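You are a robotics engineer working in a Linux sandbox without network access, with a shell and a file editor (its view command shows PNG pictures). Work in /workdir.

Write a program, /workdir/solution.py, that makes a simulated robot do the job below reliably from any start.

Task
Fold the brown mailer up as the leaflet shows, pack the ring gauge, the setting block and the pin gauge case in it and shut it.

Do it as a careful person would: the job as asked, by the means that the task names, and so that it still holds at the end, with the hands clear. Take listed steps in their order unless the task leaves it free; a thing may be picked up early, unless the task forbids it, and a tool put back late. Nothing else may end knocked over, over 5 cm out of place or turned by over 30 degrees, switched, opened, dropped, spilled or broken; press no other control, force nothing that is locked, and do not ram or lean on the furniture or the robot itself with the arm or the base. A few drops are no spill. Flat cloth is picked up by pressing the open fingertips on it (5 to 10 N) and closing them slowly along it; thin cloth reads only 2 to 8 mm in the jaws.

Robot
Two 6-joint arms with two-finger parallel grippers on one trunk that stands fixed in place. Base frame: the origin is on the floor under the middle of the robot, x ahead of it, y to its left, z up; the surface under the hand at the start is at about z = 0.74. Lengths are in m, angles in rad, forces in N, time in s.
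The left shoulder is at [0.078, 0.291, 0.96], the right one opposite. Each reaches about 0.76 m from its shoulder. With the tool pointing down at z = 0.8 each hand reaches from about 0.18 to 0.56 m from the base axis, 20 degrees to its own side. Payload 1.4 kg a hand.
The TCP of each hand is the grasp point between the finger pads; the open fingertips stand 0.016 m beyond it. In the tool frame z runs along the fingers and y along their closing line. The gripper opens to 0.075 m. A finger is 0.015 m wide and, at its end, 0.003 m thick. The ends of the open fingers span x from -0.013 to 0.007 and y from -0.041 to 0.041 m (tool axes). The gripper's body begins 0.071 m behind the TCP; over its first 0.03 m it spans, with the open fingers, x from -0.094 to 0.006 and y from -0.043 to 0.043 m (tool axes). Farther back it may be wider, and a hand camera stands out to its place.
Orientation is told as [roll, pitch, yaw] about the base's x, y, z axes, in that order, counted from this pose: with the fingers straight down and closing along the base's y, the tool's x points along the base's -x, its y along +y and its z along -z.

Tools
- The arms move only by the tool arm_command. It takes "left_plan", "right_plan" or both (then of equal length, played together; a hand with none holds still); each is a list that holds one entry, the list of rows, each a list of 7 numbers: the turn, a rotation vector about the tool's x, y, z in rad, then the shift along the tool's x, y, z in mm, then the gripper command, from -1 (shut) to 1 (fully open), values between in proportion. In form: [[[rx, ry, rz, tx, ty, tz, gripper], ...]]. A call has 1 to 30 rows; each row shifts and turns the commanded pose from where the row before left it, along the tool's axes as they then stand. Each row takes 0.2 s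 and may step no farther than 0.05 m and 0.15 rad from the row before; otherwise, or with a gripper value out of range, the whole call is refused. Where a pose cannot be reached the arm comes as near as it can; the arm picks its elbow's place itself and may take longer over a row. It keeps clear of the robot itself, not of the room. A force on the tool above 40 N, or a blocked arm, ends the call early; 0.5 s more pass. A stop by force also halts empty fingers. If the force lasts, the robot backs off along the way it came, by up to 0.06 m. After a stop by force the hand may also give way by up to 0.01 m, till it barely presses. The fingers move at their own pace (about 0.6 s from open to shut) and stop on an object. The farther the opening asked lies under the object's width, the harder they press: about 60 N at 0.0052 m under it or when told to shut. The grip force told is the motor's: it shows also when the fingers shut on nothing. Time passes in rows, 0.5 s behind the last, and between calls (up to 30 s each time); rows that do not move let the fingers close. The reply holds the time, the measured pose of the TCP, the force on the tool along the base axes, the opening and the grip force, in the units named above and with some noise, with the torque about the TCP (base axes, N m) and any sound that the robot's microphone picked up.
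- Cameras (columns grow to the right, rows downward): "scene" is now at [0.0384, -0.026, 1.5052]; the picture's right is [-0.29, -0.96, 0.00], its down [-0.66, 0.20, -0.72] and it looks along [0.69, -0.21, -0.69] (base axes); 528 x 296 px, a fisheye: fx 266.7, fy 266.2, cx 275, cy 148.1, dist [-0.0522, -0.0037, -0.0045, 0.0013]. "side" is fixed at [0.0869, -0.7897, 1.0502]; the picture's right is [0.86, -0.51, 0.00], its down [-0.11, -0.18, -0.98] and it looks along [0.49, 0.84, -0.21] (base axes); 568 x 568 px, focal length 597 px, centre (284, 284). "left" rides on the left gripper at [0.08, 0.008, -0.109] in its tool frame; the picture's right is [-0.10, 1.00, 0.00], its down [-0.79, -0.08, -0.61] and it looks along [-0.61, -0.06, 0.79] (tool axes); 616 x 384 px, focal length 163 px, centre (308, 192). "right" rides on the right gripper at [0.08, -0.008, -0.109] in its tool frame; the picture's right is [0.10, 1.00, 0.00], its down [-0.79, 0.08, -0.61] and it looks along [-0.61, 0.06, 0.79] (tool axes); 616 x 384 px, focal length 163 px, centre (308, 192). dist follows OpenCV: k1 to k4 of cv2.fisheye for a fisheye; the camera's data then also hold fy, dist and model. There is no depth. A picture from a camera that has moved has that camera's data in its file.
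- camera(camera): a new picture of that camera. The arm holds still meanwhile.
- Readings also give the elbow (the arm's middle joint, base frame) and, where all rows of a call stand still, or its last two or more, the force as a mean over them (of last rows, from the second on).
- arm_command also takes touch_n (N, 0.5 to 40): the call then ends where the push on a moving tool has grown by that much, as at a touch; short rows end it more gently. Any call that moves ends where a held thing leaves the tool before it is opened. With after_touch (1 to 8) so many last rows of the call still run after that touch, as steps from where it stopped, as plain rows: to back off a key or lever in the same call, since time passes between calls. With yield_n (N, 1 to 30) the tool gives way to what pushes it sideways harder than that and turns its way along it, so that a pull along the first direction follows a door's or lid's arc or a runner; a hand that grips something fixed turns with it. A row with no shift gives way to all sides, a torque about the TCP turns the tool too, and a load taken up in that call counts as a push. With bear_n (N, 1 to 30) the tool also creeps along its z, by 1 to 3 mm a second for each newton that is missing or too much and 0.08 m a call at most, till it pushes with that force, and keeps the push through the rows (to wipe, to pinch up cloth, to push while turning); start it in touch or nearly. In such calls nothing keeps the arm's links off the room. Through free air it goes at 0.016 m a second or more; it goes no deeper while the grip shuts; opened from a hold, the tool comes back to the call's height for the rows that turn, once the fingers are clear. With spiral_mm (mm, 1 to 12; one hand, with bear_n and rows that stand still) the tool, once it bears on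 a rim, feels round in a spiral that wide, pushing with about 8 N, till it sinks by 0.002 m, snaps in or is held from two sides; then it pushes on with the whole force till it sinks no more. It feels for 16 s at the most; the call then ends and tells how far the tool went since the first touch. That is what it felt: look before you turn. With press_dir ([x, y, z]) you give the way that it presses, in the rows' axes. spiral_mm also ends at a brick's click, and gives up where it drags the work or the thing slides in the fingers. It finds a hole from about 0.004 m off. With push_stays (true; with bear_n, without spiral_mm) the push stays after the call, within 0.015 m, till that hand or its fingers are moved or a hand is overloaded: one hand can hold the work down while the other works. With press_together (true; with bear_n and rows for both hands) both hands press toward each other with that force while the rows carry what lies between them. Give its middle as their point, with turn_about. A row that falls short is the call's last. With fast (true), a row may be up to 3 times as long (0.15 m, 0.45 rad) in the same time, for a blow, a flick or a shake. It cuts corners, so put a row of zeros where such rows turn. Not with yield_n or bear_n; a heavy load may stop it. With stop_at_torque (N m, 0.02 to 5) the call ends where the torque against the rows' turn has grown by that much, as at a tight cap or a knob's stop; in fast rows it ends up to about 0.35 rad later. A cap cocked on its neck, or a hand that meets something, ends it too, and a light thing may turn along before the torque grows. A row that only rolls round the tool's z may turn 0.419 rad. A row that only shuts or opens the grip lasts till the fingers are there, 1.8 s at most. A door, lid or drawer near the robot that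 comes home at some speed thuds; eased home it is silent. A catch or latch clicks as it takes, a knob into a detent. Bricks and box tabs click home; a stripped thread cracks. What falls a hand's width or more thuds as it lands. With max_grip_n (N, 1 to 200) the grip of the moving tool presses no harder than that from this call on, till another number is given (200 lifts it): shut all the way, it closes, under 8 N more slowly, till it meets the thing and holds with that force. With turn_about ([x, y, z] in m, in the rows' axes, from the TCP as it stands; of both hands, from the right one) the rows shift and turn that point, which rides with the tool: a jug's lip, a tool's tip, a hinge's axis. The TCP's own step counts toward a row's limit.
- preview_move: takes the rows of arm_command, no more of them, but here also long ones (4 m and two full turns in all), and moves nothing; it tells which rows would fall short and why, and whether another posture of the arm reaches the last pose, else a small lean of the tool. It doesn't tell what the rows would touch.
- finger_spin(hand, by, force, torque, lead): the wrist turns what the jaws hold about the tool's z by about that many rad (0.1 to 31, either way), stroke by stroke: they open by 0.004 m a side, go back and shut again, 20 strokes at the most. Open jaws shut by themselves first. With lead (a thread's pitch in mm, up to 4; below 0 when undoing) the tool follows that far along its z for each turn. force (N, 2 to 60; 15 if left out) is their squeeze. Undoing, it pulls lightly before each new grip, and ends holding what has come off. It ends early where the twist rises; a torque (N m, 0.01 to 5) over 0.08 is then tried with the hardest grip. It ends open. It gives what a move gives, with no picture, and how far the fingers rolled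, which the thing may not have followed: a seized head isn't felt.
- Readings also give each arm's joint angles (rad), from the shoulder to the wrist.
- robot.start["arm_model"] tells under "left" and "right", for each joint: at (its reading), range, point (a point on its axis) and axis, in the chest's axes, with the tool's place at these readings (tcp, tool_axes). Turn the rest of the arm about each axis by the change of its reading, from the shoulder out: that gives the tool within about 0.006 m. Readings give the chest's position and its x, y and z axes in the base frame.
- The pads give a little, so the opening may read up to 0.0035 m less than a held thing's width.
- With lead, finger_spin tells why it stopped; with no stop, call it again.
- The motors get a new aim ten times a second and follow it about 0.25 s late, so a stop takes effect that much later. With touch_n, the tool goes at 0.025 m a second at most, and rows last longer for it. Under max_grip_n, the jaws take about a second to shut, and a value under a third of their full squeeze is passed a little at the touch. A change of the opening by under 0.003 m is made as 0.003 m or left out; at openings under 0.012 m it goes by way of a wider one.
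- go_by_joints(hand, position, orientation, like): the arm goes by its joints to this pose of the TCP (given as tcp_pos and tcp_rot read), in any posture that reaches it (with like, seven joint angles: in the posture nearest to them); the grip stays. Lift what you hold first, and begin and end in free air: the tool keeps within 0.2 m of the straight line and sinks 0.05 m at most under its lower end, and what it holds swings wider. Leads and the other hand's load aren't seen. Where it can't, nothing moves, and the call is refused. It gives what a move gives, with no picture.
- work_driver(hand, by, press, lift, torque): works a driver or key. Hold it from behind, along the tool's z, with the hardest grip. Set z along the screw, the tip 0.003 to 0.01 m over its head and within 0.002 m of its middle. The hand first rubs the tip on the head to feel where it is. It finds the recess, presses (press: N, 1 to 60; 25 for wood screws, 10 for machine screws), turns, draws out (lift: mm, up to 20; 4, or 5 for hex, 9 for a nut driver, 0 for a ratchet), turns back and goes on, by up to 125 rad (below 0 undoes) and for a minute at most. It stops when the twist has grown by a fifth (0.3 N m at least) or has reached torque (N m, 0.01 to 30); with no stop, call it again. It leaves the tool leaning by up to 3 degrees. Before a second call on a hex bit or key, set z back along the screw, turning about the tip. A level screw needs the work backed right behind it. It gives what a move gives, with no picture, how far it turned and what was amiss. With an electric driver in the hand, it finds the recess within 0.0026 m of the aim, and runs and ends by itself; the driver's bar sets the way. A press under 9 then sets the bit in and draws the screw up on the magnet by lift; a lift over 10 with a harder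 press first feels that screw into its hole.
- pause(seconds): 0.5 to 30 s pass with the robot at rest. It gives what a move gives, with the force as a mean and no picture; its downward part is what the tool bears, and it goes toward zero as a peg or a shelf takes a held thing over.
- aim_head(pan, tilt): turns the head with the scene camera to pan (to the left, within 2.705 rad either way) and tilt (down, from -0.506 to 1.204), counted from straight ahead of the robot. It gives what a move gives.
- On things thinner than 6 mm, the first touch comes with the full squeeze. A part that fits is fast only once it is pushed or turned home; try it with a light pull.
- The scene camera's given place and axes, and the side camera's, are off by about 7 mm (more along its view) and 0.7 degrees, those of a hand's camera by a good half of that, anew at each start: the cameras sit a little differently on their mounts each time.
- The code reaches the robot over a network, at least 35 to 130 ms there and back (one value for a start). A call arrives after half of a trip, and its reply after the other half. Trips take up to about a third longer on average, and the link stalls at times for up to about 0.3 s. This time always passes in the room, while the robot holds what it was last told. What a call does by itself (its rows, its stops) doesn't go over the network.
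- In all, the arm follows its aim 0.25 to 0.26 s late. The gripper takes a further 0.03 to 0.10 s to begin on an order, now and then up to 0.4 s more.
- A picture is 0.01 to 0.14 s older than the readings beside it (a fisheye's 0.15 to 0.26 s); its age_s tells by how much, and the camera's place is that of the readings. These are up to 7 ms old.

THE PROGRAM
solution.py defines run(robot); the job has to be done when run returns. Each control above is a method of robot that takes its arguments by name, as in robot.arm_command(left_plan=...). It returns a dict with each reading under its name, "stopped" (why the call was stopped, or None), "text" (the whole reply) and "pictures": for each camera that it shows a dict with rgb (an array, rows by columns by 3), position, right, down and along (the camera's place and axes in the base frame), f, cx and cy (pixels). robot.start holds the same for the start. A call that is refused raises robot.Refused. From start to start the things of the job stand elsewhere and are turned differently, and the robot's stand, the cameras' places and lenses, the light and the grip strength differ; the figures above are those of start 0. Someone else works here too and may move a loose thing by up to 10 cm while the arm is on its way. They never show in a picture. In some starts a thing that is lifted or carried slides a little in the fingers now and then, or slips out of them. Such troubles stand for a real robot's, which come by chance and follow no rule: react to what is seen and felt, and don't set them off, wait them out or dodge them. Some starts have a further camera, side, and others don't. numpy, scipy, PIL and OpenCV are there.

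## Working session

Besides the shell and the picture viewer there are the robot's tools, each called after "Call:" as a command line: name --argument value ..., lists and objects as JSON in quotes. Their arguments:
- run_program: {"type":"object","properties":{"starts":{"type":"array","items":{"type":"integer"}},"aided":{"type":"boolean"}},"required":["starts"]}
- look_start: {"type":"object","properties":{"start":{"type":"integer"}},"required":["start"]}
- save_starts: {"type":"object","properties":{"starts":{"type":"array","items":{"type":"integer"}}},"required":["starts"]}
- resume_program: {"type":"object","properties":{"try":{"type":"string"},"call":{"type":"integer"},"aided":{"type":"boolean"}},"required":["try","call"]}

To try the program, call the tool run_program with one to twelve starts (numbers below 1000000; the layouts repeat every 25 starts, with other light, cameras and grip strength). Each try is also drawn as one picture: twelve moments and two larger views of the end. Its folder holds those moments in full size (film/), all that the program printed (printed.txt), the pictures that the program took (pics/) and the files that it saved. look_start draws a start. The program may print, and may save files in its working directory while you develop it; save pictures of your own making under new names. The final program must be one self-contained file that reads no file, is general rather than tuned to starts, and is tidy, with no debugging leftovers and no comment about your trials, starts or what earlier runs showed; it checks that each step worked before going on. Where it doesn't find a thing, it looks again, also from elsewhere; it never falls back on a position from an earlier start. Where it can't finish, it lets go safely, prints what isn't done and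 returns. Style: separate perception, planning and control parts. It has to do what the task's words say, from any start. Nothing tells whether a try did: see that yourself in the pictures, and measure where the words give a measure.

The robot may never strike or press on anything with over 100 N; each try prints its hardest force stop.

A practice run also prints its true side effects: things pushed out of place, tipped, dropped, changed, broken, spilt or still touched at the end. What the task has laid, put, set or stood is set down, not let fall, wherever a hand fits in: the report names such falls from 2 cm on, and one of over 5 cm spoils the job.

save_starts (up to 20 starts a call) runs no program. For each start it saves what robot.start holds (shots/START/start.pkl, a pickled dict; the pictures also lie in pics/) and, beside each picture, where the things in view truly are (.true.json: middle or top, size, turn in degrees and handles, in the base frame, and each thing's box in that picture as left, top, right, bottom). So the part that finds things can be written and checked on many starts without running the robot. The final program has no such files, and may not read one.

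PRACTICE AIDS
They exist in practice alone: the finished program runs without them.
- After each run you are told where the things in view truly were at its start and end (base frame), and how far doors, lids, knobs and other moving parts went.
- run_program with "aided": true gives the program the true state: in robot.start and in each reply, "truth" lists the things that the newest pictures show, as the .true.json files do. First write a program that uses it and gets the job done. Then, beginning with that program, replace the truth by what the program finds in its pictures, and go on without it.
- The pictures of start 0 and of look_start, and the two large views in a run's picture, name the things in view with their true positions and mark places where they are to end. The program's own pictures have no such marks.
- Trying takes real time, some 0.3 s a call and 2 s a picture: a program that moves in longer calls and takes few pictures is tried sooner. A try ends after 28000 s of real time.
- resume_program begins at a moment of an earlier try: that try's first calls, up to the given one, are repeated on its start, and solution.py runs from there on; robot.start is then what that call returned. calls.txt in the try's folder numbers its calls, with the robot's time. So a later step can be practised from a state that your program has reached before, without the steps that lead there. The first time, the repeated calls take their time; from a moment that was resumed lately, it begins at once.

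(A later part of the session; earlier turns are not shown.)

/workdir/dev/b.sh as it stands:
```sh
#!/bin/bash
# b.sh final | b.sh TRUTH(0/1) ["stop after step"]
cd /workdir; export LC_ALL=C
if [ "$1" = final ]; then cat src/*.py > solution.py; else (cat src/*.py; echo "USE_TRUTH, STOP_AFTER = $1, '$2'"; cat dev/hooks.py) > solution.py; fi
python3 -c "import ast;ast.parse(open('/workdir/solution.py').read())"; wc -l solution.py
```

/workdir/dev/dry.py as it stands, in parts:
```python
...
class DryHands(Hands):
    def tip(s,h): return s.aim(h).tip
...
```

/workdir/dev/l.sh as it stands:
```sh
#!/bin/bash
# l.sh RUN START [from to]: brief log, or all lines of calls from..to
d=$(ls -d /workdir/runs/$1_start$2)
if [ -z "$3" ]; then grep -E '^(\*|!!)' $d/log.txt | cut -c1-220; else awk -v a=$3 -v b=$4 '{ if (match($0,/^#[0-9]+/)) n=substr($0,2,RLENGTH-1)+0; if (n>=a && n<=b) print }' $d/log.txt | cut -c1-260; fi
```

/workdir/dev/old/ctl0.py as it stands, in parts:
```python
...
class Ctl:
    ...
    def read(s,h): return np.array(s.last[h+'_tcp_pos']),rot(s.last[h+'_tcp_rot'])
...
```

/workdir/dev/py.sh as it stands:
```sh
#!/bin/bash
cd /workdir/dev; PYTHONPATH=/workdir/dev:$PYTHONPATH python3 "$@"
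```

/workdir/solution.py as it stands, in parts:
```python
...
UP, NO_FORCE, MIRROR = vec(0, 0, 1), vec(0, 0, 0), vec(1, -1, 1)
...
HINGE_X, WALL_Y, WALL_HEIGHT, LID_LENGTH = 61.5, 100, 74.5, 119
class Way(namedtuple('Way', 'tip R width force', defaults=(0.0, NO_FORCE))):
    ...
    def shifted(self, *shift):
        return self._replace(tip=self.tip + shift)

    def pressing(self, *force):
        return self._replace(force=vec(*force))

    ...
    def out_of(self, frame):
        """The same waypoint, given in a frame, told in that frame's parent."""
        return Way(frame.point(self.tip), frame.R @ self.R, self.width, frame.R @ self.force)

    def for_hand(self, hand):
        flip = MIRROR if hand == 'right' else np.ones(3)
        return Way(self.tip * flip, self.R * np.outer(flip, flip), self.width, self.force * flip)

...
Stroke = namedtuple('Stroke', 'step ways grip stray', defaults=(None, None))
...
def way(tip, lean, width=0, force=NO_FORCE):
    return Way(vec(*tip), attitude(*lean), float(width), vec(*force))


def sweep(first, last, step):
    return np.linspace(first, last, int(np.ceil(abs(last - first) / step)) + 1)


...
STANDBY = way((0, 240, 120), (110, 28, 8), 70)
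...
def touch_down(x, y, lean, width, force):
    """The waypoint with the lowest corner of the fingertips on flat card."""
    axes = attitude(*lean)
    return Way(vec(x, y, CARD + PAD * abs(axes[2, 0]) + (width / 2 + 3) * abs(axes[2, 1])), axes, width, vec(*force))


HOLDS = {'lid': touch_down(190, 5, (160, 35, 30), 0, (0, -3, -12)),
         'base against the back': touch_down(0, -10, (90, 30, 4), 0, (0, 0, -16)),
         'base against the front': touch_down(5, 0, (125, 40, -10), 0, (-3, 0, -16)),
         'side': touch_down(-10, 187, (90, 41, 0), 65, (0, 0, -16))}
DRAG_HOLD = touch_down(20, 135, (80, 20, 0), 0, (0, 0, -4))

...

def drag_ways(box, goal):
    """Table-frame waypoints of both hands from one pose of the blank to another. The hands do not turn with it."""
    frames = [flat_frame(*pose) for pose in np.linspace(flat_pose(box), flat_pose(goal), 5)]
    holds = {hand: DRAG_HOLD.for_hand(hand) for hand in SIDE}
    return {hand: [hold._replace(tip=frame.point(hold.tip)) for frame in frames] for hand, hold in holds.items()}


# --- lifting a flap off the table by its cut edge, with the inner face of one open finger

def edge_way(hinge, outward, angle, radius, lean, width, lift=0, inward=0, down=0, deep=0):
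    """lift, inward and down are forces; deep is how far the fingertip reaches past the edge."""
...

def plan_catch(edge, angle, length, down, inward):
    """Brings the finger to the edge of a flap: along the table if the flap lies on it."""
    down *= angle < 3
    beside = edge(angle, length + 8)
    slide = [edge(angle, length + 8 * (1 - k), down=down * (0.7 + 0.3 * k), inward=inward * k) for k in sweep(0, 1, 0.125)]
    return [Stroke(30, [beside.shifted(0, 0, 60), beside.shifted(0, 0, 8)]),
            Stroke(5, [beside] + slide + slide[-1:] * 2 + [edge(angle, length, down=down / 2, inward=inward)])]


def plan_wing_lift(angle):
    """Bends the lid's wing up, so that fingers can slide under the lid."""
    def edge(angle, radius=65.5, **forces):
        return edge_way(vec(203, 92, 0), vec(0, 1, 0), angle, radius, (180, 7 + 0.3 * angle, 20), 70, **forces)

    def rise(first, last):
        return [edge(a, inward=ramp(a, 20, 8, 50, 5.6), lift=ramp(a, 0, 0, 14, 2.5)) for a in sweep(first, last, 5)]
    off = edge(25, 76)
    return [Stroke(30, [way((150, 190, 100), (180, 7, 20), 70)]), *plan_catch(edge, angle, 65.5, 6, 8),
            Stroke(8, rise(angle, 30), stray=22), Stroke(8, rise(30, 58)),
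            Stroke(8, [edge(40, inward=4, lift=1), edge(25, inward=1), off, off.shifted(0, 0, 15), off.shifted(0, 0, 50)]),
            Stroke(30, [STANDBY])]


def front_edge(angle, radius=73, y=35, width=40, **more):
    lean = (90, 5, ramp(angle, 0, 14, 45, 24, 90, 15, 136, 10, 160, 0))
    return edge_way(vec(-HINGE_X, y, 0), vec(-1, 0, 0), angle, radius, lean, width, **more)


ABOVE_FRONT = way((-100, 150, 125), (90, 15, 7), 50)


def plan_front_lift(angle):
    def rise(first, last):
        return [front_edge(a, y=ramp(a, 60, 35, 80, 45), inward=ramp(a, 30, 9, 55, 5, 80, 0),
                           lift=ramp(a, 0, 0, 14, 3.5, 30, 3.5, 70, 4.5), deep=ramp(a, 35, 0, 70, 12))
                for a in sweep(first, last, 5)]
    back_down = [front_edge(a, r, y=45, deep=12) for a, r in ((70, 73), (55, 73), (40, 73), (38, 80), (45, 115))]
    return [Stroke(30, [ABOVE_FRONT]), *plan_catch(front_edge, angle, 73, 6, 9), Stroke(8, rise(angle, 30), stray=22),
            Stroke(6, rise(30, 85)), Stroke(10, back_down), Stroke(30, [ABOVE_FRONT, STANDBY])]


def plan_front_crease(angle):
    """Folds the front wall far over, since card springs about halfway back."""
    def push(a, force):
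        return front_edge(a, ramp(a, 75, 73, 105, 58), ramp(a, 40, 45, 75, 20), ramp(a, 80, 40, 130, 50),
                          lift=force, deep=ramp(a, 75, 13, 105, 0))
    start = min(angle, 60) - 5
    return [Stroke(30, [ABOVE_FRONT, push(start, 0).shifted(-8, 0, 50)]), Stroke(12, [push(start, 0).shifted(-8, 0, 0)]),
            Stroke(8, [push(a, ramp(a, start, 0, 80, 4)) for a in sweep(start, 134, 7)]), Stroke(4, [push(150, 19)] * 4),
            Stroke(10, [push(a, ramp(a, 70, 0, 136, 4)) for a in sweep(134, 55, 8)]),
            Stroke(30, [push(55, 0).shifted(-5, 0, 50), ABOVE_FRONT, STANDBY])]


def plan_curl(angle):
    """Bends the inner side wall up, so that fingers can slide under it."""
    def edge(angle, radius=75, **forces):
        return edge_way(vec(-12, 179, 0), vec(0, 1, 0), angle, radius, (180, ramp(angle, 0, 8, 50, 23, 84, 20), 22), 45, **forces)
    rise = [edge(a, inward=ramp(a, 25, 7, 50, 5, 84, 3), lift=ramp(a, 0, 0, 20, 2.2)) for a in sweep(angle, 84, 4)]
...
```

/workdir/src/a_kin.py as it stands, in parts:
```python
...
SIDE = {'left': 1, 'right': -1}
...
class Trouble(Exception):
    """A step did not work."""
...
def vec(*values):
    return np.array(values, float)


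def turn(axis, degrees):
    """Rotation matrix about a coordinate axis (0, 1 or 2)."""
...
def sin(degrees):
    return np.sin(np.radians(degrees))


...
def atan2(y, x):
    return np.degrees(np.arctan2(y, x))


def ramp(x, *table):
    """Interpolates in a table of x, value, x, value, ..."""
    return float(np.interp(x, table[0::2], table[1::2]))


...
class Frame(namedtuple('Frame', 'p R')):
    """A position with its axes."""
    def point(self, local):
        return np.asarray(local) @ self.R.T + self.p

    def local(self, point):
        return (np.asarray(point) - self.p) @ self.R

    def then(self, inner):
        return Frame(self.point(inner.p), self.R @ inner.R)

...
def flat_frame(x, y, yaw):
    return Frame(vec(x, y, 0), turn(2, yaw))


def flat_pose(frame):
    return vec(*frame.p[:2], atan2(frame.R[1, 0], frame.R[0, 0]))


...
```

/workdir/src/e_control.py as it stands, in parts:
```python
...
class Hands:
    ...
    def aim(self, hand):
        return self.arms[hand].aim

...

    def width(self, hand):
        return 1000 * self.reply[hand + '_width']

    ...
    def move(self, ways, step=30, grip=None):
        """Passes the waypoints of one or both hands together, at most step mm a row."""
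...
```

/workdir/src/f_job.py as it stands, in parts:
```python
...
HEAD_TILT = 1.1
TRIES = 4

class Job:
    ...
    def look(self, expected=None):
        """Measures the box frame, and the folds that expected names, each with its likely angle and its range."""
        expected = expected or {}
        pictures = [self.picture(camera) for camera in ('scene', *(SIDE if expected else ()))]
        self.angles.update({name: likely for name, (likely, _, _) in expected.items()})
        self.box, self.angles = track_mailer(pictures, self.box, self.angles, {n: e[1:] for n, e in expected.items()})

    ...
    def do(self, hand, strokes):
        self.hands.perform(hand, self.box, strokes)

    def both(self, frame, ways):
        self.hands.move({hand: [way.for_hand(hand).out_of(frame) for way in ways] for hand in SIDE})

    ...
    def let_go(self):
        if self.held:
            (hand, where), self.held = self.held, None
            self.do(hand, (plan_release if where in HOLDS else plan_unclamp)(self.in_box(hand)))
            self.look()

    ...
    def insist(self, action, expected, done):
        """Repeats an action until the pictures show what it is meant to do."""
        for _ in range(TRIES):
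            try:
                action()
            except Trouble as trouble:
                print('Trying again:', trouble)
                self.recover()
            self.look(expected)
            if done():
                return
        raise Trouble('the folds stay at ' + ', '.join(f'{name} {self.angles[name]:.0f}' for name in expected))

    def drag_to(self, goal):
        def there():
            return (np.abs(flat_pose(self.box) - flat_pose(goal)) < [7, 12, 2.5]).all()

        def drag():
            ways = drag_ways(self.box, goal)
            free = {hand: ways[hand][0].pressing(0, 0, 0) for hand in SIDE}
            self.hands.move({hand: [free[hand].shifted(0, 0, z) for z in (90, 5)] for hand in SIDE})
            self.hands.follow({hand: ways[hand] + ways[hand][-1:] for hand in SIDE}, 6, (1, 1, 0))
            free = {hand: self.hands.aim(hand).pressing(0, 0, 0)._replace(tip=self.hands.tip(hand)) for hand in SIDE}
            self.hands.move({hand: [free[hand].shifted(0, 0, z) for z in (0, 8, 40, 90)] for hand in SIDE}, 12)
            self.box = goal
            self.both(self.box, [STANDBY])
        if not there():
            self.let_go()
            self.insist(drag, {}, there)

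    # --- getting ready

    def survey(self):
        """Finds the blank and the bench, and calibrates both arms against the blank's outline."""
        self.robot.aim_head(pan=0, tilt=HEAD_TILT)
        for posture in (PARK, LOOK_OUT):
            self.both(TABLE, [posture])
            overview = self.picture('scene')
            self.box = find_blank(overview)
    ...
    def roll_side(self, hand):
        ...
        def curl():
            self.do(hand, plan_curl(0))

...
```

```bash
cd /workdir; python3 - <<'E'
p='src/d_plan.py'; s=open(p).read()
s=s.replace("touch_down(0, -10, (90, 30, 4), 0, (0, 0, -16))","touch_down(0, -10, (90, 30, 10), 0, (0, 0, -16))")
s=s.replace("DRAG_HOLD = touch_down(20, 135, (80, 20, 0), 0, (0, 0, -4))","DRAG_HOLD = touch_down(20, 135, (80, 20, 0), 0, (0, 0, -5))")
old=s[s.index("def drag_ways"):s.index("# --- lifting a flap")]
new='''def drag_leg(aims, tips, box, goal):
    """The next table-frame waypoints of two hands that press on the blank and drag it toward a goal."""
    def shifts(frame):
        return {hand: frame.point(box.local(tip)) - tip for hand, tip in tips.items()}
    part = min(1, 30 / max(np.linalg.norm(shift) for shift in shifts(goal).values()))
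    leg = shifts(flat_frame(*(flat_pose(box) + part * (flat_pose(goal) - flat_pose(box)))))
    return {hand: [aims[hand].shifted(*shift).pressing(*(DRAG_HOLD.force + 2.5 * shift / max(np.linalg.norm(shift), 8)))]
            for hand, shift in leg.items()}


def carried_along(box, before, after):
    """Where the blank is once two fingertips on it have gone from some places to others."""
    a, b = (np.array([tips[hand] * [1, 1, 0] for hand in SIDE]) for tips in (before, after))
    spin = turn(2, atan2(*(b[0] - b[1])[1::-1]) - atan2(*(a[0] - a[1])[1::-1]))
    return Frame(b.mean(0) - spin @ a.mean(0), spin).then(box)


'''
s=s.replace(old,new)
old=s[s.index("def plan_catch"):s.index("def plan_front_crease")]
new='''def plan_catch(edge, angle, length, down, inward):
    """Brings the finger to the edge of a flap: along the table if the flap lies on or near it."""
    down *= ramp(angle, 2, 1, 4, 0.3, 9, 0.3, 10, 0)
    beside = edge(angle, length + 8)
    slide = [edge(angle, length + 8 * (1 - k), down=down * (0.7 + 0.3 * k), inward=inward * k) for k in sweep(0, 1, 0.125)]
    return [Stroke(30, [beside.shifted(0, 0, 60), beside.shifted(0, 0, 8)]),
            Stroke(5, [beside] + slide + slide[-1:] * 2 + [edge(angle, length, down=down / 2, inward=inward)])]


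def gap_under(angle, length):
    """How far a fingertip can reach below the edge of a flap that has been lifted before."""
    return np.clip(length * sin(angle), 0, 11)


def plan_wing_lift(angle):
    """Bends the lid's wing up, so that fingers can slide under the lid."""
    def edge(a, radius=65.5, **forces):
        return edge_way(vec(203, 92, 0), vec(0, 1, 0), a, radius, (180, 7 + 0.3 * a, 20), 70, deep=gap_under(angle, 65), **forces)

    def rise(first, last):
        return [edge(a, inward=ramp(a, 20, 8, 50, 5.6), lift=ramp(a, 0, 0, 14, 3)) for a in sweep(first, last, 5)]
    off = edge(25, 76)
    return [Stroke(30, [way((150, 190, 100), (180, 7, 20), 70)]), *plan_catch(edge, angle, 65.5, 6, 8),
            Stroke(8, rise(angle, 30), stray=22), Stroke(8, rise(30, 66)),
            Stroke(8, [edge(40, inward=4, lift=1), edge(25, inward=1), off, off.shifted(0, 0, 15), off.shifted(0, 0, 50)]),
            Stroke(30, [STANDBY])]


def front_edge(angle, radius=73, y=35, width=40, **more):
    lean = (90, 5, ramp(angle, 0, 14, 45, 24, 90, 15, 136, 10, 160, 0))
    return edge_way(vec(-HINGE_X, y, 0), vec(-1, 0, 0), angle, radius, lean, width, **more)


ABOVE_FRONT = way((-100, 150, 125), (90, 15, 7), 50)


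def plan_front_lift(angle):
    """A flat wall is only lifted far enough to stay off the table; from under its edge it is then pushed upright."""
    deep, flat = gap_under(angle, 73), angle < 4

    def edge(a, radius=73, **forces):
        return front_edge(a, radius, ramp(a, 60, 35, 80, 45), deep=ramp(a, 35, deep, 70, 12), **forces)

    def rise(first, last):
        return [edge(a, inward=ramp(a, 30, 10 if flat else 6, 55, 5, 80, 0), lift=ramp(a, 0, 0, 14, 3.5, 30, 3.5, 70, 4.5))
                for a in sweep(first, last, 5)]
    strokes = [Stroke(30, [ABOVE_FRONT]), *plan_catch(edge, angle, 73, 6, 10 if flat else 5), Stroke(8, rise(angle, 38), stray=22)]
    if flat:
        strokes += [Stroke(10, [edge(22, inward=6, lift=2), edge(14, inward=1), edge(14, 82), edge(14, 82).shifted(0, 0, 50)])]
    else:
        strokes += [Stroke(6, rise(38, 85)), Stroke(10, [edge(70), edge(55), edge(40), edge(38, 80), edge(45, 110)])]
    return strokes + [Stroke(30, [ABOVE_FRONT, STANDBY])]


'''
s=s.replace(old,new)
s=s.replace("""(180, ramp(angle, 0, 8, 50, 23, 84, 20), 22), 45, **forces)""","""lean, 45, deep=gap_under(angle, 75), **forces)""")
s=s.replace("""    def edge(angle, radius=75, **forces):
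        return edge_way(vec(-12, 179, 0), vec(0, 1, 0), angle, radius,""","""    def edge(a, radius=75, **forces):
        lean = (180, ramp(a, 0, 8, 50, 23, 84, 20), 22)
        return edge_way(vec(-12, 179, 0), vec(0, 1, 0), a, radius,""")
open(p,'w').write(s)
p='src/f_job.py'; s=open(p).read()
old=s[s.index("    def drag_to"):s.index("    # --- getting ready")]
new='''    def drag_to(self, goal):
        def there(slack=1.4):
            return (np.abs(flat_pose(self.box) - flat_pose(goal)) < slack * vec(5, 9, 2)).all()

        def drag():
            free = DRAG_HOLD.pressing(0, 0, 0)
            self.both(self.box, [free.shifted(0, 0, 90), free.shifted(0, 0, 5)])
            self.both(self.box, [DRAG_HOLD], 5)
            for _ in range(8):
                before = self.hands.tips()
                self.hands.move(drag_leg({hand: self.hands.aim(hand) for hand in SIDE}, before, self.box, goal), 5)
                self.box = carried_along(self.box, before, self.hands.tips())
                self.look()
                if there(1):
                    break
            resting = {hand: self.hands.aim(hand)._replace(tip=tip, force=NO_FORCE) for hand, tip in self.hands.tips().items()}
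            self.hands.move({hand: [resting[hand].shifted(0, 0, z) for z in (0, 8, 40, 90)] for hand in SIDE}, 12)
            self.both(self.box, [STANDBY])
        if not there():
            self.let_go()
            self.insist(drag, {}, there)

'''
s=s.replace(old,new)
s=s.replace("""    def both(self, frame, ways):
        self.hands.move({hand: [way.for_hand(hand).out_of(frame) for way in ways] for hand in SIDE})""","""    def both(self, frame, ways, step=30):
        self.hands.move({hand: [way.for_hand(hand).out_of(frame) for way in ways] for hand in SIDE}, step)""")
s=s.replace("""        raise Trouble('the folds stay at ' + ', '.join(f'{name} {self.angles[name]:.0f}' for name in expected))""",
"""        raise Trouble(f'{TRIES} tries did not do it' + ''.join(f', {name} at {self.angles[name]:.0f}' for name in expected))""")
s=s.replace("TRIES = 4","TRIES = 5")
s=s.replace("self.do(hand, plan_curl(0))","self.do(hand, plan_curl(min(self.angles[ridge] + self.angles[inner], 20)))")
open(p,'w').write(s)
p='src/e_control.py'; s=open(p).read()
s=s.replace("""    def width(self, hand):
        return 1000""","""    def tips(self):
        return {hand: self.tip(hand) for hand in SIDE}

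    def width(self, hand):
        return 1000""")
open(p,'w').write(s)
E
grep -n "def plan_curl" -A10 src/d_plan.py; dev/py.sh dry.py 636 208 434; dev/b.sh 1
```

```text
196:def plan_curl(angle):
197-    """Bends the inner side wall up, so that fingers can slide under it."""
198-    def edge(a, radius=75, **forces):
199-        lean = (180, ramp(a, 0, 8, 50, 23, 84, 20), 22)
200-        return edge_way(vec(-12, 179, 0), vec(0, 1, 0), a, radius, lean, 45, deep=gap_under(angle, 75), **forces)
201-    rise = [edge(a, inward=ramp(a, 25, 7, 50, 5, 84, 3), lift=ramp(a, 0, 0, 20, 2.2)) for a in sweep(angle, 84, 4)]
202-    return [*plan_catch(edge, angle, 75, 2.5, 9), Stroke(8, rise),
203-            Stroke(8, [edge(67, inward=2, lift=1), edge(50, inward=1), edge(34), edge(34, 95)]), Stroke(30, [STANDBY.shifted(0, 40, 0)])]
204-
205-
206-# --- the back wall and the lid, pushed from behind
places (301 -66 0) (375 -66 0) (375 -66 0)
  1 find the mailer [10] l(117 416 265) r(-26 -259 265) : wall l -103@0(-92 57 -55)
  56 raise the back wall [15] l(178 205 74) : ROW -1@0
  118 fold the right ears in [19] r(97 -195 18) : ROW -1@0
  214 fold the wings in [11] r(81 -190 224) : ik r -2@10(-11 30 75 85 39 -107)
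calls 232
1845 solution.py
```

Call:
run_program --starts '[2,0,18]' --aided true

```text
start 2: the program ran to its end; ended at 408 s after 234 calls; force stops 2, the hardest at 40 N; side effects: none; picture: runs/077_start2/film.png
truly, at the start (base frame, m): brown mailer middle [0.389, 0.031, 0.741], turned -88.0 degrees; ring gauge middle [0.727, 0.368, 0.748], turned -105.0 degrees; brown mailer inside top [0.393, 0.031, 0.743], turned -88.0 degrees; setting block middle [0.535, 0.274, 0.748], turned 149.0 degrees; pin gauge case middle [0.511, -0.377, 0.748], turned -105.0 degrees; brown mailer right front ear middle [0.297, -0.1, 0.741], turned to -0.0 degrees (shut 90.0, open 0.0); brown mailer front wall middle [0.292, 0.027, 0.741], turned to 0.0 degrees (shut 90.0, open 0.0); brown mailer right outer wall middle [0.394, -0.109, 0.741], turned to -0.0 degrees (shut 90.0, open 0.0); brown mailer right wall top middle [0.396, -0.149, 0.741], turned to 0.0 degrees (shut 90.0, open 0.0); brown mailer right inner wall middle [0.397, -0.188, 0.741], turned to 0.0 degrees (shut 90.0, open 0.0); brown mailer right back ear middle [0.491, -0.093, 0.741], turned to 0.0 degrees (shut 90.0, open 0.0); brown mailer left front ear middle [0.288, 0.155, 0.741], turned to -0.0 degrees (shut 90.0, open 0.0); brown mailer back wall middle [0.488, 0.034, 0.741], turned to -0.0 degrees (shut 90.0, open 0.0); brown mailer left inner wall middle [0.382, 0.25, 0.741], turned to 0.0 degrees (shut 90.0, open 0.0); brown mailer left outer wall middle [0.385, 0.171, 0.741], turned to 0.0 degrees (shut 90.0, open 0.0); brown mailer left wall top middle [0.383, 0.211, 0.741], turned to 0.0 degrees (shut 90.0, open 0.0)
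truly, at the end (base frame, m): brown mailer middle [0.401, -0.011, 0.741], turned -92.0 degrees; ring gauge middle [0.727, 0.368, 0.748], turned -105.0 degrees; brown mailer inside top [0.405, -0.011, 0.743], turned -92.0 degrees; setting block middle [0.544, 0.361, 0.748], turned -171.0 degrees; pin gauge case middle [0.511, -0.377, 0.748], turned -105.0 degrees; brown mailer left inner wall middle [0.407, 0.208, 0.742], turned to -0.0 degrees (shut 90.0, open 0.0); brown mailer right inner wall middle [0.395, -0.23, 0.742], turned to 0.4 degrees (shut 90.0, open 0.0); brown mailer left wall top middle [0.406, 0.169, 0.742], turned to 0.2 degrees (shut 90.0, open 0.0); brown mailer right wall top middle [0.396, -0.19, 0.742], turned to 0.1 degrees (shut 90.0, open 0.0); brown mailer left outer wall middle [0.405, 0.129, 0.742], turned to 0.0 degrees (shut 90.0, open 0.0); brown mailer right outer wall middle [0.397, -0.151, 0.742], turned to 0.0 degrees (shut 90.0, open 0.0); brown mailer left back ear middle [0.488, 0.115, 0.769], turned to 0.0 degrees (shut 90.0, open 0.0); brown mailer right back ear middle [0.482, -0.141, 0.768], turned to -1.2 degrees (shut 90.0, open 0.0); brown mailer left lid wing middle [0.541, 0.102, 0.852], turned to 24.3 degrees (shut 90.0, open 0.0); brown mailer left front ear middle [0.308, 0.12, 0.744], turned to 0.0 degrees (shut 90.0, open 0.0); brown mailer right lid wing middle [0.543, -0.134, 0.845], turned to 0.1 degrees (shut 90.0, open 0.0)
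truly, parts that move: brown mailer right front ear turns from 90 (shut) to 0 (open) degrees: -0 at the start, -0 to 1.4 on the way, 1 at the end; brown mailer front wall turns from 90 (shut) to 0 (open) degrees: 0 at the start, 0 to 20.1 on the way, 3.4 at the end; brown mailer right outer wall turns from 90 (shut) to 0 (open) degrees: -0 at the start, -0 to 2.4 on the way, 0 at the end; brown mailer right wall top turns from 90 (shut) to 0 (open) degrees: 0 at the start, -0.7 to 2.4 on the way, 0.1 at the end; brown mailer right inner wall turns from 90 (shut) to 0 (open) degrees: 0 at the start, 0 to 2.7 on the way, 0.4 at the end; brown mailer right back ear turns from 90 (shut) to 0 (open) degrees: 0 at the start, -2.3 to 0 on the way, -1.2 at the end; brown mailer left front ear turns from 90 (shut) to 0 (open) degrees: -0 at the start, -0 to -0 on the way, 0 at the end; brown mailer back wall turns from 90 (shut) to 0 (open) degrees: -0 at the start, -0 to 126.6 on the way, 50.9 at the end
Trying again: a move fell short: stopped in row 6 (left hand): the force on the tool passed its limit at 40 N (the readings are from after the stop); the commanded pose is now the measured one
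Trying again: the finger slipped off the card
Trying again: the finger slipped off the card
Trying again: a move fell short: stopped in row 7 (left hand): the force on the tool passed its limit at 40 N (the readings are from after the stop); the commanded pose is now the measured one
Could not raise the front wall: 5 tries did not do it, front at 3

start 0: the program ran to its end; ended at 407 s after 230 calls; force stops 0; side effects: none; picture: runs/077_start0/film.png
truly, at the start (base frame, m): brown mailer middle [0.406, -0.03, 0.741], turned -68.0 degrees; ring gauge middle [0.526, 0.323, 0.748], turned -11.0 degrees; brown mailer inside top [0.409, -0.029, 0.743], turned -68.0 degrees; setting block middle [0.338, 0.319, 0.748], turned -43.0 degrees; pin gauge case middle [0.623, -0.304, 0.748], turned 59.0 degrees; brown mailer front wall middle [0.315, -0.067, 0.741], turned to 0.0 degrees (shut 90.0, open 0.0); brown mailer right front ear middle [0.364, -0.185, 0.741], turned to -0.0 degrees (shut 90.0, open 0.0); brown mailer left inner wall middle [0.323, 0.172, 0.741], turned to 0.0 degrees (shut 90.0, open 0.0); brown mailer left wall top middle [0.338, 0.136, 0.741], turned to 0.0 degrees (shut 90.0, open 0.0); brown mailer right outer wall middle [0.459, -0.16, 0.741], turned to -0.0 degrees (shut 90.0, open 0.0); brown mailer left front ear middle [0.268, 0.051, 0.741], turned to -0.0 degrees (shut 90.0, open 0.0); brown mailer left outer wall middle [0.353, 0.099, 0.741], turned to 0.0 degrees (shut 90.0, open 0.0); brown mailer right wall top middle [0.474, -0.197, 0.741], turned to 0.0 degrees (shut 90.0, open 0.0); brown mailer back wall middle [0.496, 0.007, 0.741], turned to -0.0 degrees (shut 90.0, open 0.0); brown mailer left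 back ear middle [0.447, 0.124, 0.741], turned to 0.0 degrees (shut 90.0, open 0.0); brown mailer right inner wall middle [0.488, -0.233, 0.741], turned to 0.0 degrees (shut 90.0, open 0.0)
truly, at the end (base frame, m): brown mailer middle [0.407, 0.003, 0.741], turned -89.0 degrees; ring gauge middle [0.565, 0.336, 0.748], turned -9.0 degrees; brown mailer inside top [0.411, 0.003, 0.743], turned -89.0 degrees; setting block middle [0.36, 0.375, 0.748], turned 15.0 degrees; pin gauge case middle [0.623, -0.304, 0.748], turned 59.0 degrees; brown mailer right inner wall middle [0.411, -0.216, 0.742], turned to 0.4 degrees (shut 90.0, open 0.0); brown mailer left inner wall middle [0.403, 0.222, 0.742], turned to -0.1 degrees (shut 90.0, open 0.0); brown mailer right wall top middle [0.41, -0.176, 0.742], turned to 0.0 degrees (shut 90.0, open 0.0); brown mailer left wall top middle [0.404, 0.183, 0.742], turned to 0.2 degrees (shut 90.0, open 0.0); brown mailer right outer wall middle [0.409, -0.137, 0.742], turned to 0.0 degrees (shut 90.0, open 0.0); brown mailer left outer wall middle [0.405, 0.143, 0.742], turned to 0.0 degrees (shut 90.0, open 0.0); brown mailer right back ear middle [0.493, -0.123, 0.769], turned to -1.2 degrees (shut 90.0, open 0.0); brown mailer left back ear middle [0.488, 0.132, 0.769], turned to 0.0 degrees (shut 90.0, open 0.0); brown mailer left lid wing middle [0.541, 0.123, 0.852], turned to 22.3 degrees (shut 90.0, open 0.0); brown mailer right lid wing middle [0.554, -0.113, 0.845], turned to -1.2 degrees (shut 90.0, open 0.0); brown mailer right front ear middle [0.313, -0.126, 0.742], turned to 1.1 degrees (shut 90.0, open 0.0)
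truly, parts that move: brown mailer front wall turns from 90 (shut) to 0 (open) degrees: 0 at the start, 0 to 0.2 on the way, 0 at the end; brown mailer right front ear turns from 90 (shut) to 0 (open) degrees: -0 at the start, -0 to 1.4 on the way, 1.1 at the end; brown mailer left inner wall turns from 90 (shut) to 0 (open) degrees: 0 at the start, -0.1 to 0 on the way, -0.1 at the end; brown mailer left wall top turns from 90 (shut) to 0 (open) degrees: 0 at the start, 0 to 0.2 on the way, 0.2 at the end; brown mailer right outer wall turns from 90 (shut) to 0 (open) degrees: -0 at the start, -0 to 2.5 on the way, 0 at the end; brown mailer left front ear turns from 90 (shut) to 0 (open) degrees: -0 at the start, -0 to -0 on the way, 0 at the end; brown mailer left outer wall turns from 90 (shut) to 0 (open) degrees: 0 at the start, -0.7 to 0.1 on the way, 0 at the end; brown mailer right wall top turns from 90 (shut) to 0 (open) degrees: 0 at the start, -0.8 to 5.3 on the way, 0 at the end
Trying again: the finger slipped off the card
Trying again: the finger slipped off the card
Trying again: the finger slipped off the card
Trying again: the finger slipped off the card
Trying again: the finger slipped off the card
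Could not raise the front wall: 5 tries did not do it, front at 3

start 18: the program crashed; ended at 211 s after 126 calls; force stops 1, the hardest at 40 N; side effects: mailer is still touched; picture: runs/077_start18/film.png
truly, at the start (base frame, m): brown mailer middle [0.253, 0.026, 0.741], turned -96.0 degrees; ring gauge middle [0.449, 0.208, 0.748], turned -2.0 degrees; brown mailer inside top [0.257, 0.026, 0.743], turned -96.0 degrees; setting block middle [0.383, 0.268, 0.748], turned 110.0 degrees; pin gauge case middle [0.441, -0.376, 0.748], turned 38.0 degrees; brown mailer right back ear middle [0.336, -0.111, 0.741], turned to 0.0 degrees (shut 90.0, open 0.0); brown mailer left back ear middle [0.363, 0.143, 0.741], turned to 0.0 degrees (shut 90.0, open 0.0); brown mailer right outer wall middle [0.239, -0.113, 0.741], turned to -0.0 degrees (shut 90.0, open 0.0); brown mailer right wall top middle [0.234, -0.153, 0.741], turned to 0.0 degrees (shut 90.0, open 0.0); brown mailer left wall top middle [0.272, 0.205, 0.741], turned to 0.0 degrees (shut 90.0, open 0.0); brown mailer left outer wall middle [0.268, 0.165, 0.741], turned to 0.0 degrees (shut 90.0, open 0.0); brown mailer right inner wall middle [0.23, -0.192, 0.741], turned to 0.0 degrees (shut 90.0, open 0.0); brown mailer left inner wall middle [0.276, 0.244, 0.741], turned to 0.0 degrees (shut 90.0, open 0.0); brown mailer left lid wing middle [0.459, 0.124, 0.741], turned to 0.0 degrees (shut 90.0, open 0.0); brown mailer right lid wing middle [0.434, -0.113, 0.741], turned to 0.0 degrees (shut 90.0, open 0.0); brown mailer back wall middle [0.351, 0.016, 0.741], turned to -0.0 degrees (shut 90.0, open 0.0)
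truly, at the end (base frame, m): brown mailer middle [0.251, -0.01, 0.741], turned -100.0 degrees; ring gauge middle [0.513, 0.357, 0.748], turned 7.0 degrees; brown mailer inside top [0.255, -0.01, 0.743], turned -100.0 degrees; setting block middle [0.398, 0.362, 0.748], turned -168.0 degrees; pin gauge case middle [0.441, -0.376, 0.748], turned 38.0 degrees; brown mailer front wall middle [0.154, 0.007, 0.742], turned to 0.5 degrees (shut 90.0, open 0.0); brown mailer back wall middle [0.348, -0.026, 0.742], turned to 0.0 degrees (shut 90.0, open 0.0); brown mailer right outer wall middle [0.228, -0.148, 0.741], turned to 0.0 degrees (shut 90.0, open 0.0); brown mailer left outer wall middle [0.274, 0.128, 0.742], turned to 0.0 degrees (shut 90.0, open 0.0); brown mailer right front ear middle [0.134, -0.119, 0.742], turned to 1.0 degrees (shut 90.0, open 0.0); brown mailer right back ear middle [0.325, -0.152, 0.742], turned to 0.4 degrees (shut 90.0, open 0.0); brown mailer left front ear middle [0.177, 0.132, 0.742], turned to 0.0 degrees (shut 90.0, open 0.0); brown mailer left back ear middle [0.367, 0.1, 0.742], turned to 0.1 degrees (shut 90.0, open 0.0); brown mailer left wall top middle [0.281, 0.168, 0.742], turned to 0.3 degrees (shut 90.0, open 0.0); brown mailer left inner wall middle [0.287, 0.206, 0.742], turned to 0.0 degrees (shut 90.0, open 0.0); brown mailer lid middle [0.443, -0.042, 0.742], turned to -0.0 degrees (shut 90.0, open 0.0)
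truly, parts that move: brown mailer right back ear turns from 90 (shut) to 0 (open) degrees: 0 at the start, 0 to 0.4 on the way, 0.4 at the end; brown mailer left back ear turns from 90 (shut) to 0 (open) degrees: 0 at the start, 0 to 0.1 on the way, 0.1 at the end; brown mailer right outer wall turns from 90 (shut) to 0 (open) degrees: -0 at the start, -0 to 0.3 on the way, 0 at the end; brown mailer right wall top turns from 90 (shut) to 0 (open) degrees: 0 at the start, 0 to 0.2 on the way, 0.1 at the end; brown mailer left wall top turns from 90 (shut) to 0 (open) degrees: 0 at the start, 0 to 0.3 on the way, 0.3 at the end; brown mailer left outer wall turns from 90 (shut) to 0 (open) degrees: 0 at the start, -0.3 to 0 on the way, 0 at the end; brown mailer right inner wall turns from 90 (shut) to 0 (open) degrees: 0 at the start, 0 to 0 on the way, -0 at the end; brown mailer left inner wall turns from 90 (shut) to 0 (open) degrees: 0 at the start, 0 to 0 on the way, 0 at the end
grip} if grip else {})
  File "solution.py", line 1299, in play
    raise Trouble('a move fell short: ' + stopped)
<run_path>.Trouble: a move fell short: out of reach

During handling of the above exception, another exception occurred:

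Traceback (most recent call last):
  File "solution.py", line 1835, in run
    try: step()
         ~~~~^^
  File "solution.py", line 1519, in raise_back
    self.insist(lift_back, {'back': (45, 0, 70), 'lid': (0, -10, 40), 'left wing': (24, 0, 45)}, lambda: self.angles['back'] > 28)
    ~~~~~~~~~~~^^^^^^^^^^^^^^^^^^^^^^^^^^^^^^^^^^^^^^^^^^^^^^^^^^^^^^^^^^^^^^^^^^^^^^^^^^^^^^^^^^^^^^^^^^^^^^^^^^^^^^^^^^^^^^^^^^^
  File "solution.py", line 1437, in insist
    self.recover()
    ~~~~~~~~~~~~^^
  File "solution.py", line 1427, in recover
    self.hands.back_off(hand)
    ~~~~~~~~~~~~~~~~~~~^^^^^^
  File "solution.py", line 1328, in back_off
    self.move({hand: [away, away.shifted(0, 0, max(0, 120 - away.tip[2]))]}, 12)
    ~~~~~~~~~^^^^^^^^^^^^^^^^^^^^^^^^^^^^^^^^^^^^^^^^^^^^^^^^^^^^^^^^^^^^^^^^^^^
  File "solution.py", line 1281, in move
    done = self.play(path[:CALL_ROWS], {'max_grip_n': grip} if grip else {})
  File "solution.py", line 1299, in play
    raise Trouble('a move fell short: ' + stopped)
<run_path>.Trouble: a move fell short: out of reach

During handling of the above exception, another exception occurred:

Traceback (most recent call last):
  File "solution.py", line 1837, in run
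    print(f'Could not {name}: {trouble}'); job.picture('scene'); job.give_up() if hasattr(job, 'give_up') else job.recover(); return
                                                                                                               ~~~~~~~~~~~^^
  File "solution.py", line 1427, in recover
    self.hands.back_off(hand)
    ~~~~~~~~~~~~~~~~~~~^^^^^^
  File "solution.py", line 1328, in back_off
    self.move({hand: [away, away.shifted(0, 0, max(0, 120 - away.tip[2]))]}, 12)
    ~~~~~~~~~^^^^^^^^^^^^^^^^^^^^^^^^^^^^^^^^^^^^^^^^^^^^^^^^^^^^^^^^^^^^^^^^^^^
  File "solution.py", line 1281, in move
    done = self.play(path[:CALL_ROWS], {'max_grip_n': grip} if grip else {})
  File "solution.py", line 1299, in play
    raise Trouble('a move fell short: ' + stopped)
<run_path>.Trouble: a move fell short: out of reach
```

```bash
cd /workdir; dev/l.sh 077 2 163 200; echo; dev/l.sh 077 0 165 185; echo; dev/l.sh 077 18 80 126
```

```text
#163 | l2 (27 135 5) e(-7 3 0) F(-2 0 9) w0 | r2 (38 -136 5) e(-15 -7 0) F(-5 0 6) w0   >> box=(401 1 0)
!! #163 ['stops so far: 1, the hardest at 40 N']
* look #164 1s box (401 1 0) err(2 1 0)
#165 | l11 (19 137 96) e(1 0 -3) F(-1 0 -2) w0 | r11 (16 -143 96) e(-3 -2 0) F(0 1 -2) w0
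!! #165 ['stops so far: 1, the hardest at 40 N']
#166 | l6 (0 240 120) e(-1 -2 -2) F(2 0 0) w70 | r6 (0 -240 120) e(-3 -2 1) F(1 0 1) w70
!! #166 ['stops so far: 1, the hardest at 40 N']
* look #167 1s box (401 1 0) err(2 1 0)
#168 | r13 (5 0 12) e(-8 -5 -3) F(1 -1 2) w0   >> B=52 Lid=0
!! #168 ['stops so far: 1, the hardest at 40 N']
#169 | r7 (5 0 7) e(-12 -8 -3) F(5 -3 20) w0
!! #169 ['stops so far: 1, the hardest at 40 N']
#170 | l5 (-100 150 125) e(1 -3 -3) F(1 2 0) w50
!! #170 ['stops so far: 1, the hardest at 40 N']
#171 | l7 (-123 35 13) e(-2 -1 -4) F(-1 0 8) w40
!! #171 ['stops so far: 1, the hardest at 40 N']
#172 | l15 (-115 35 5) e(2 0 4) F(-14 4 12) w41   >> box=(400 1 0)
!! #172 ['stops so far: 1, the hardest at 40 N']
#173 | l10 (-100 36 52) e(26 2 5) F(-1 -1 -2) w40   >> box=(402 1 -1)
!! #173 ['stops so far: 1, the hardest at 40 N']
* PRINT Trying again: the finger slipped off the card
#174 | l5 (-74 37 57) e(5 -4 -4) F(-1 2 1) w52
!! #174 ['stops so far: 1, the hardest at 40 N']
#175 | l6 (-95 39 120) e(0 -3 -4) F(0 0 -2) w52
!! #175 ['stops so far: 1, the hardest at 40 N']
#176 | r7 (-5 -8 5) e(-2 4 7) F(0 0 4) w12
!! #176 ['stops so far: 1, the hardest at 40 N']
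#177 | r11 (4 -36 120) e(-4 -1 -2) F(-2 0 -4) w12   >> box=(401 -1 0)
!! #177 ['stops so far: 1, the hardest at 40 N']
#178 | l8 (0 240 120) e(-1 0 -3) F(-2 1 -1) w70 | r8 (0 -240 120) e(-5 -3 1) F(2 0 0) w70
!! #178 ['stops so far: 1, the hardest at 40 N']
* look #181 2s box (401 -1 0) err(1 1 0) F=2/0?
#182 | r12 (5 0 12) e(-9 -5 -3) F(-1 0 2) w0
!! #182 ['stops so far: 1, the hardest at 40 N']
#183 | r7 (5 0 7) e(-13 -7 -2) F(6 -2 20) w0
!! #183 ['stops so far: 1, the hardest at 40 N']
#184 | l5 (-100 150 125) e(-2 -2 -4) F(2 -1 0) w50
!! #184 ['stops so far: 1, the hardest at 40 N']
#185 | l7 (-122 35 14) e(-2 1 -4) F(0 -1 8) w40
!! #185 ['stops so far: 1, the hardest at 40 N']
#186 | l15 (-114 35 6) e(3 3 5) F(-12 1 10) w41
!! #186 ['stops so far: 1, the hardest at 40 N']
#187 | l10 (-99 35 50) e(25 2 5) F(0 0 0) w40   >> box=(402 -1 -1)
!! #187 ['stops so far: 1, the hardest at 40 N']
* PRINT Trying again: the finger slipped off the card
#188 | l5 (-74 38 55) e(4 -3 -6) F(-2 2 1) w52
!! #188 ['stops so far: 1, the hardest at 40 N']
#189 | l7 (-95 40 120) e(0 -3 -5) F(0 1 -2) w52
!! #189 ['stops so far: 1, the hardest at 40 N']
#190 | r7 (-7 -7 5) e(-3 4 8) F(3 1 2) w12   >> box=(401 -1 -1)
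!! #190 ['stops so far: 1, the hardest at 40 N']
#191 | r11 (2 -35 120) e(-4 -1 -2) F(0 0 -1) w12   >> box=(400 -3 0)
!! #191 ['stops so far: 1, the hardest at 40 N']
#192 | l8 (0 240 120) e(-2 -1 -4) F(-2 0 -1) w70 | r8 (0 -240 120) e(-4 -4 1) F(0 1 0) w70
!! #192 ['stops so far: 1, the hardest at 40 N']
* look #195 2s box (400 -3 0) err(1 1 -1) F=1/0?
#196 | r12 (5 0 12) e(-8 -3 -3) F(-1 -2 3) w0
!! #196 ['stops so far: 1, the hardest at 40 N']
#197 | r7 (5 0 7) e(-10 -6 -2) F(4 -3 20) w0
!! #197 ['stops so far: 1, the hardest at 40 N']
#198 | l5 (-100 150 125) e(-1 -2 -3) F(3 -2 0) w50
!! #198 ['stops so far: 1, the hardest at 40 N']
#199 | l7 (-123 35 14) e(-1 2 -4) F(-3 2 7) w40   >> box=(399 -3 0)
!! #199 ['stops so far: 1, the hardest at 40 N']
#200 | l15 (-115 35 6) e(3 2 5) F(-10 -2 9) w41   >> box=(400 -3 -1)
!! #200 ['stops so far: 1, the hardest at 40 N']

#165 | l8 (0 240 120) e(-3 -1 -3) F(-3 0 -1) w71 | r8 (0 -240 120) e(-1 1 -2) F(2 0 1) w70
* look #168 2s box (400 0 0) err(4 0 0) F=2/0?
#169 | r13 (5 0 12) e(-1 0 -2) F(0 0 2) w0
#170 | r7 (5 0 7) e(-5 -1 -3) F(4 0 19) w0
#171 | l5 (-100 150 125) e(1 0 -1) F(2 0 -1) w50
#172 | l7 (-122 35 14) e(-3 1 -3) F(0 0 1) w40
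#173 | l15 (-114 35 6) e(7 -1 3) F(-11 2 4) w41
#174 | l10 (-99 35 50) e(33 -4 15) F(2 -2 -2) w40
* PRINT Trying again: the finger slipped off the card
#175 | l6 (-66 31 65) e(2 -2 1) F(1 -2 -2) w52
#176 | l6 (-89 35 120) e(-2 1 1) F(1 2 -2) w52
#177 | r7 (1 -1 4) e(-2 3 8) F(1 -2 6) w12
#178 | r11 (9 -29 120) e(0 2 -1) F(-2 0 -2) w12   >> box=(400 -1 0)
#179 | l8 (0 240 120) e(-3 1 0) F(-2 0 0) w71 | r8 (0 -240 120) e(-3 1 -4) F(2 0 0) w70
* look #182 2s box (400 -1 0) err(4 0 0) F=1/0?
#183 | r12 (5 0 12) e(-5 2 -3) F(-1 -2 2) w0
#184 | r7 (5 0 7) e(-8 1 -2) F(4 -1 18) w0
#185 | l5 (-100 150 125) e(-1 0 0) F(2 0 0) w50

#80 | l2 (20 135 5) e(-7 1 -1) F(-1 1 11) w0 | r2 (20 -135 5) e(-4 -4 -1) F(0 0 10) w0
#81 | l6 (8 107 5) e(3 10 -1) F(1 5 10) w0 | r6 (31 -161 5) e(-5 -1 -1) F(0 2 2) w0   >> box=(241 13 -3)
* look #82 1s box (241 13 -3) err(3 1 0)
#83 | l4 (1 110 5) e(7 8 0) F(4 2 8) w0 | r4 (28 -159 5) e(-5 -3 -1) F(1 3 2) w0   >> box=(240 -1 -1)
* look #84 1s box (240 -1 -1) err(3 1 -2)
#85 | l11 (13 132 95) e(3 0 2) F(0 0 -1) w0 | r11 (18 -148 94) e(-2 3 2) F(0 0 -2) w0
#86 | l7 (0 240 120) e(-1 0 0) F(1 -1 0) w70 | r7 (0 -240 120) e(-2 0 0) F(2 1 1) w70
* look #87 1s box (240 -1 -1) err(1 2 -1)
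#88 | r15 (190 -5 13) e(-3 -1 -2) F(0 -1 1) w0
#89 | r5 (190 -5 8) e(-6 0 0) F(-2 -6 16) w0
#90 | l12 (150 190 100) e(-1 0 -1) F(-4 2 -1) w70
#91 | l5 (203 131 15) e(-1 0 -1) F(1 0 1) w70
#92 | l15 (203 123 7) e(-4 -6 1) F(-1 7 2) w70   >> box=(240 0 -1)
#93 | l7 (203 115 45) e(-4 -3 -1) F(2 5 1) w70   >> Lw=28
#94 | l9 (203 87 78) e(-4 5 -6) F(3 3 4) w70   >> Lw=58
#95 | l16 (203 127 93) e(1 0 0) F(2 -1 -2) w70   >> Lw=26
#96 | l12 (0 240 120) e(-2 -1 1) F(3 -2 1) w70
* look #99 2s box (240 0 -1) err(0 0 0) Lw=28/26
#100 | r9 (190 -6 58) e(0 1 0) F(2 0 -2) w0   >> box=(241 0 -1)
#101 | r13 (0 -240 120) e(-2 1 1) F(-1 1 0) w70
* look #102 1s box (241 0 -1) err(1 1 0)
#103 | r13 (0 10 12) e(-1 -2 -3) F(0 -1 3) w0
#104 | r7 (0 10 7) e(-4 -5 -1) F(-1 -3 24) w0
#105 | l16 (200 185 30) e(2 1 -1) F(-5 -2 2) w0
#106 | l9 (200 122 7) e(-2 2 -3) F(2 1 -2) w0   >> Lw=29
#107 | l7 (199 82 22) e(0 9 -6) F(2 5 -2) w0   >> B=4 Lw=51 Lid=1 box=(241 0 -2)
#108 | l30 (77 70 136) e(123 23 -122) F(0 0 1) w0   >> B=0 Lw=32 Lid=0 Rfe=1 box=(243 -8 -8)
!! #108 ['stops so far: 1, the hardest at 40 N', 'stopped in row 2 (right hand): the force on the tool passed its limit at 40 N (the readings are from after the stop); the commanded pose is ']
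* PRINT Trying again: a move fell short: stopped in row 2 (right hand): the force on the tool passed its limit at 40 N (the readings are from after the stop); the commanded pose is now the measured one
#109 | l2 (200 93 14) e(0 0 0) F(-1 0 -1) w12   >> Lw=34 box=(243 -9 -9)t1
!! #109 ['stops so far: 1, the hardest at 40 N']
#110 | l11 (192 130 120) e(0 -2 3) F(1 0 -3) w12   >> Lw=26 box=(242 -9 -8)
!! #110 ['stops so far: 1, the hardest at 40 N']
#111 | r2 (0 9 10) e(0 -1 0) F(-1 -2 1) w12   >> box=(239 -8 -8)
!! #111 ['stops so far: 1, the hardest at 40 N']
#112 | r10 (-8 -13 120) e(0 -2 -1) F(0 0 -1) w12
!! #112 ['stops so far: 1, the hardest at 40 N']
#113 | l14 (0 240 120) e(-3 0 0) F(4 2 0) w71 | r14 (0 -240 120) e(-3 -2 -1) F(-3 1 -1) w70
!! #113 ['stops so far: 1, the hardest at 40 N']
* look #116 3s box (239 -8 -8) err(2 0 0) B=-1/0? Lid=1/0? Lw=28/26?
#117 | r13 (0 10 12) e(-5 -5 -4) F(-1 -1 6) w0   >> box=(240 -7 -9)
!! #117 ['stops so far: 1, the hardest at 40 N']
#118 | r7 (0 10 7) e(-6 -7 0) F(-2 -4 26) w0
!! #118 ["right hand out of reach, approached as far as the arm can: row 5 (row 5: the arm would meet the robot's body; short by 0.006 m and 0.017 rad", 'stops so far: 1, the hardest at 40 N']
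* PRINT Trying again: a move fell short: out of reach
#119 | l2 (-32 246 120) e(0 1 0) F(0 0 0) w75
!! #119 ['stops so far: 1, the hardest at 40 N']
#120 | l5 (-40 267 159) e(-2 0 3) F(1 -1 -2) w75
!! #120 ['stops so far: 1, the hardest at 40 N']
#121 | r2 (-6 3 6) e(4 0 1) F(-1 -2 22) w12   >> box=(239 -7 -9)
!! #121 ['stops so far: 1, the hardest at 40 N']
#122 | r11 (-13 -18 120) e(11 22 -113) F(-3 -2 23) w12
!! #122 ["right hand out of reach, approached as far as the arm can: row 1 (row 1: the arm would meet the robot's body; short by 0.016 m and 0.017 rad", 'stops so far: 1, the hardest at 40 N']
* PRINT Could not raise the back wall: a move fell short: out of reach
#124 | l2 (-42 267 162) e(0 0 0) F(0 0 -1) w75
!! #124 ['stops so far: 1, the hardest at 40 N']
#125 | r2 (-3 3 7) e(5 0 1) F(-1 -4 24) w23
!! #125 ['stops so far: 1, the hardest at 40 N']
#126 | r11 (-10 -18 120) e(13 21 -111) F(-1 -4 23) w23
!! #126 ["right hand out of reach, approached as far as the arm can: row 1 (row 1: the arm would meet the robot's body; short by 0.016 m and 0.017 rad", 'stops so far: 1, the hardest at 40 N']
* CRASH Traceback (most recent call last):
  File "solution.py", line 1434, in insist
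    action()
    ~~~~~~^^
  File "solution.py", line 1512, in lift_back
    self.hold('right', 'base against the back')
    ~~~~~~~~~^^^^^^^^^^^^^^^^^^^^^^^^^^^^^^^^^^
  File "solution.py", line 1415, in hold
    self.do(hand, clamps[where]() if where in clamps else plan_hold(HOLDS[where]))
    ~~~~~~~^^^^^^^^^^^^^^^^^^^^^^^^^^^^^^^^^^^^^^^^^^^^^^^^^^^^^^^^^^^^^^^^^^^^^^^
  File "solution.py", line 1400, in do
    self.hands.perform(hand, self.box, strokes)
    ~~~~~~~~~~~~~~~~~~^^^^^^^^^^^^^^^^^^^^^^^^^
  File "solution.py", line 1316, in perform
    self.move({hand: [way.for_hand(hand).out_of(frame) for way in stroke.ways]}, stroke.step, stroke.grip)
    ~~~~~~~~~^^^^^^^^^^^^^^^^^^^^^^^^^^^^^^^^^^^^^^^^^^^^^^^^^^^^^^^^^^^^^^^^^^^^^^^^^^^^^^^^^^^^^^^^^^^^^
  File "solution.py", line 1281, in move
    done = self.play(path[:CALL_ROWS], {'max_grip_n': grip} if grip else {})
  File "solution.py", line 1299, in play
    raise Trouble('a move fell short: ' + stopped)
<run_path>.Trouble: a move fell short: out of reach

During handling of the above exception, another exception occurred:

Traceback (most recent call last):
  File "solution.py", line 1835, in run
    try: step()
         ~~~~^^
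  File "solution.py", line 1519, in raise_back
    self.insist(lift_back, {'back': (45, 0, 70), 'lid': (0, -10, 40), 'left wing': (24, 0, 45)}, lambda: self.angles['back'] > 28)
    ~~~~~~~~~~~^^^^^^^^^^^^^^^^^^^^^^^^^^^^^^^^^^^^^^^^^^^^^^^^^^^^^^^^^^^^^^^^^^^^^^^^^^^^^^^^^^^^^^^^^^^^^^^^^^^^^^^^^^^^^^^^^^^
  File "solution.py", line 1437, in insist
    self.recover()
    ~~~~~~~~~~~~^^
  File "solution.py", line 1427, in recover
    self.hands.back_off(hand)
    ~~~~~~~~~~~~~~~~~~~^^^^^^
  File "solution.py", line 1328, in back_off
    self.move({hand: [away, away.shifted(0, 0, max(0, 120 - away.tip[2]))]}, 12)
    ~~~~~~~~~^^^^^^^^^^^^^^^^^^^^^^^^^^^^^^^^^^^^^^^^^^^^^^^^^^^^^^^^^^^^^^^^^^^
  File "solution.py", line 1281, in move
    done = self.play(path[:CALL_ROWS], {'max_grip_n': grip} if grip else {})
  File "solution.py", line 1299, in play
    raise Trouble('a move fell short: ' + stopped)
<run_path>.Trouble: a move fell short: out of reach

During handling of the above exception, another exception occurred:

Traceback (most recent call last):
  File "solution.py", line 1837, in run
    print(f'Could not {name}: {trouble}'); job.picture('scene'); job.give_up() if hasattr(job, 'give_up') else job.recover(); return
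                                                                                                               ~~~~~~~~~~~^^
  File "solution.py", line 1427, in recover
    self.hands.back_off(hand)
    ~~~~~~~~~~~~~~~~~~~^^^^^^
  File "solution.py", line 1328, in back_off
    self.move({hand: [away, away.shifted(0, 0, max(0, 120 - away.tip[2]))]}, 12)
    ~~~~~~~~~^^^^^^^^^^^^^^^^^^^^^^^^^^^^^^^^^^^^^^^^^^^^^^^^^^^^^^^^^^^^^^^^^^^
  File "solution.py", line 1281, in move
    done = self.play(path[:CALL_ROWS], {'max_grip_n': grip} if grip else {})
  File "solution.py", line 1299, in play
    raise Trouble('a move fell short: ' + stopped)
<run_path>.Trouble: a move fell short: out of reach

* end 126 B=0 Lbe=0 Lo=0 Lt=0 Li=0 Lw=26 Rbe=0 Ro=0 Rt=0 Ri=-0 Rw=0 Lfe=0 F=0 Lid=0 T=0 Rfe=1
```

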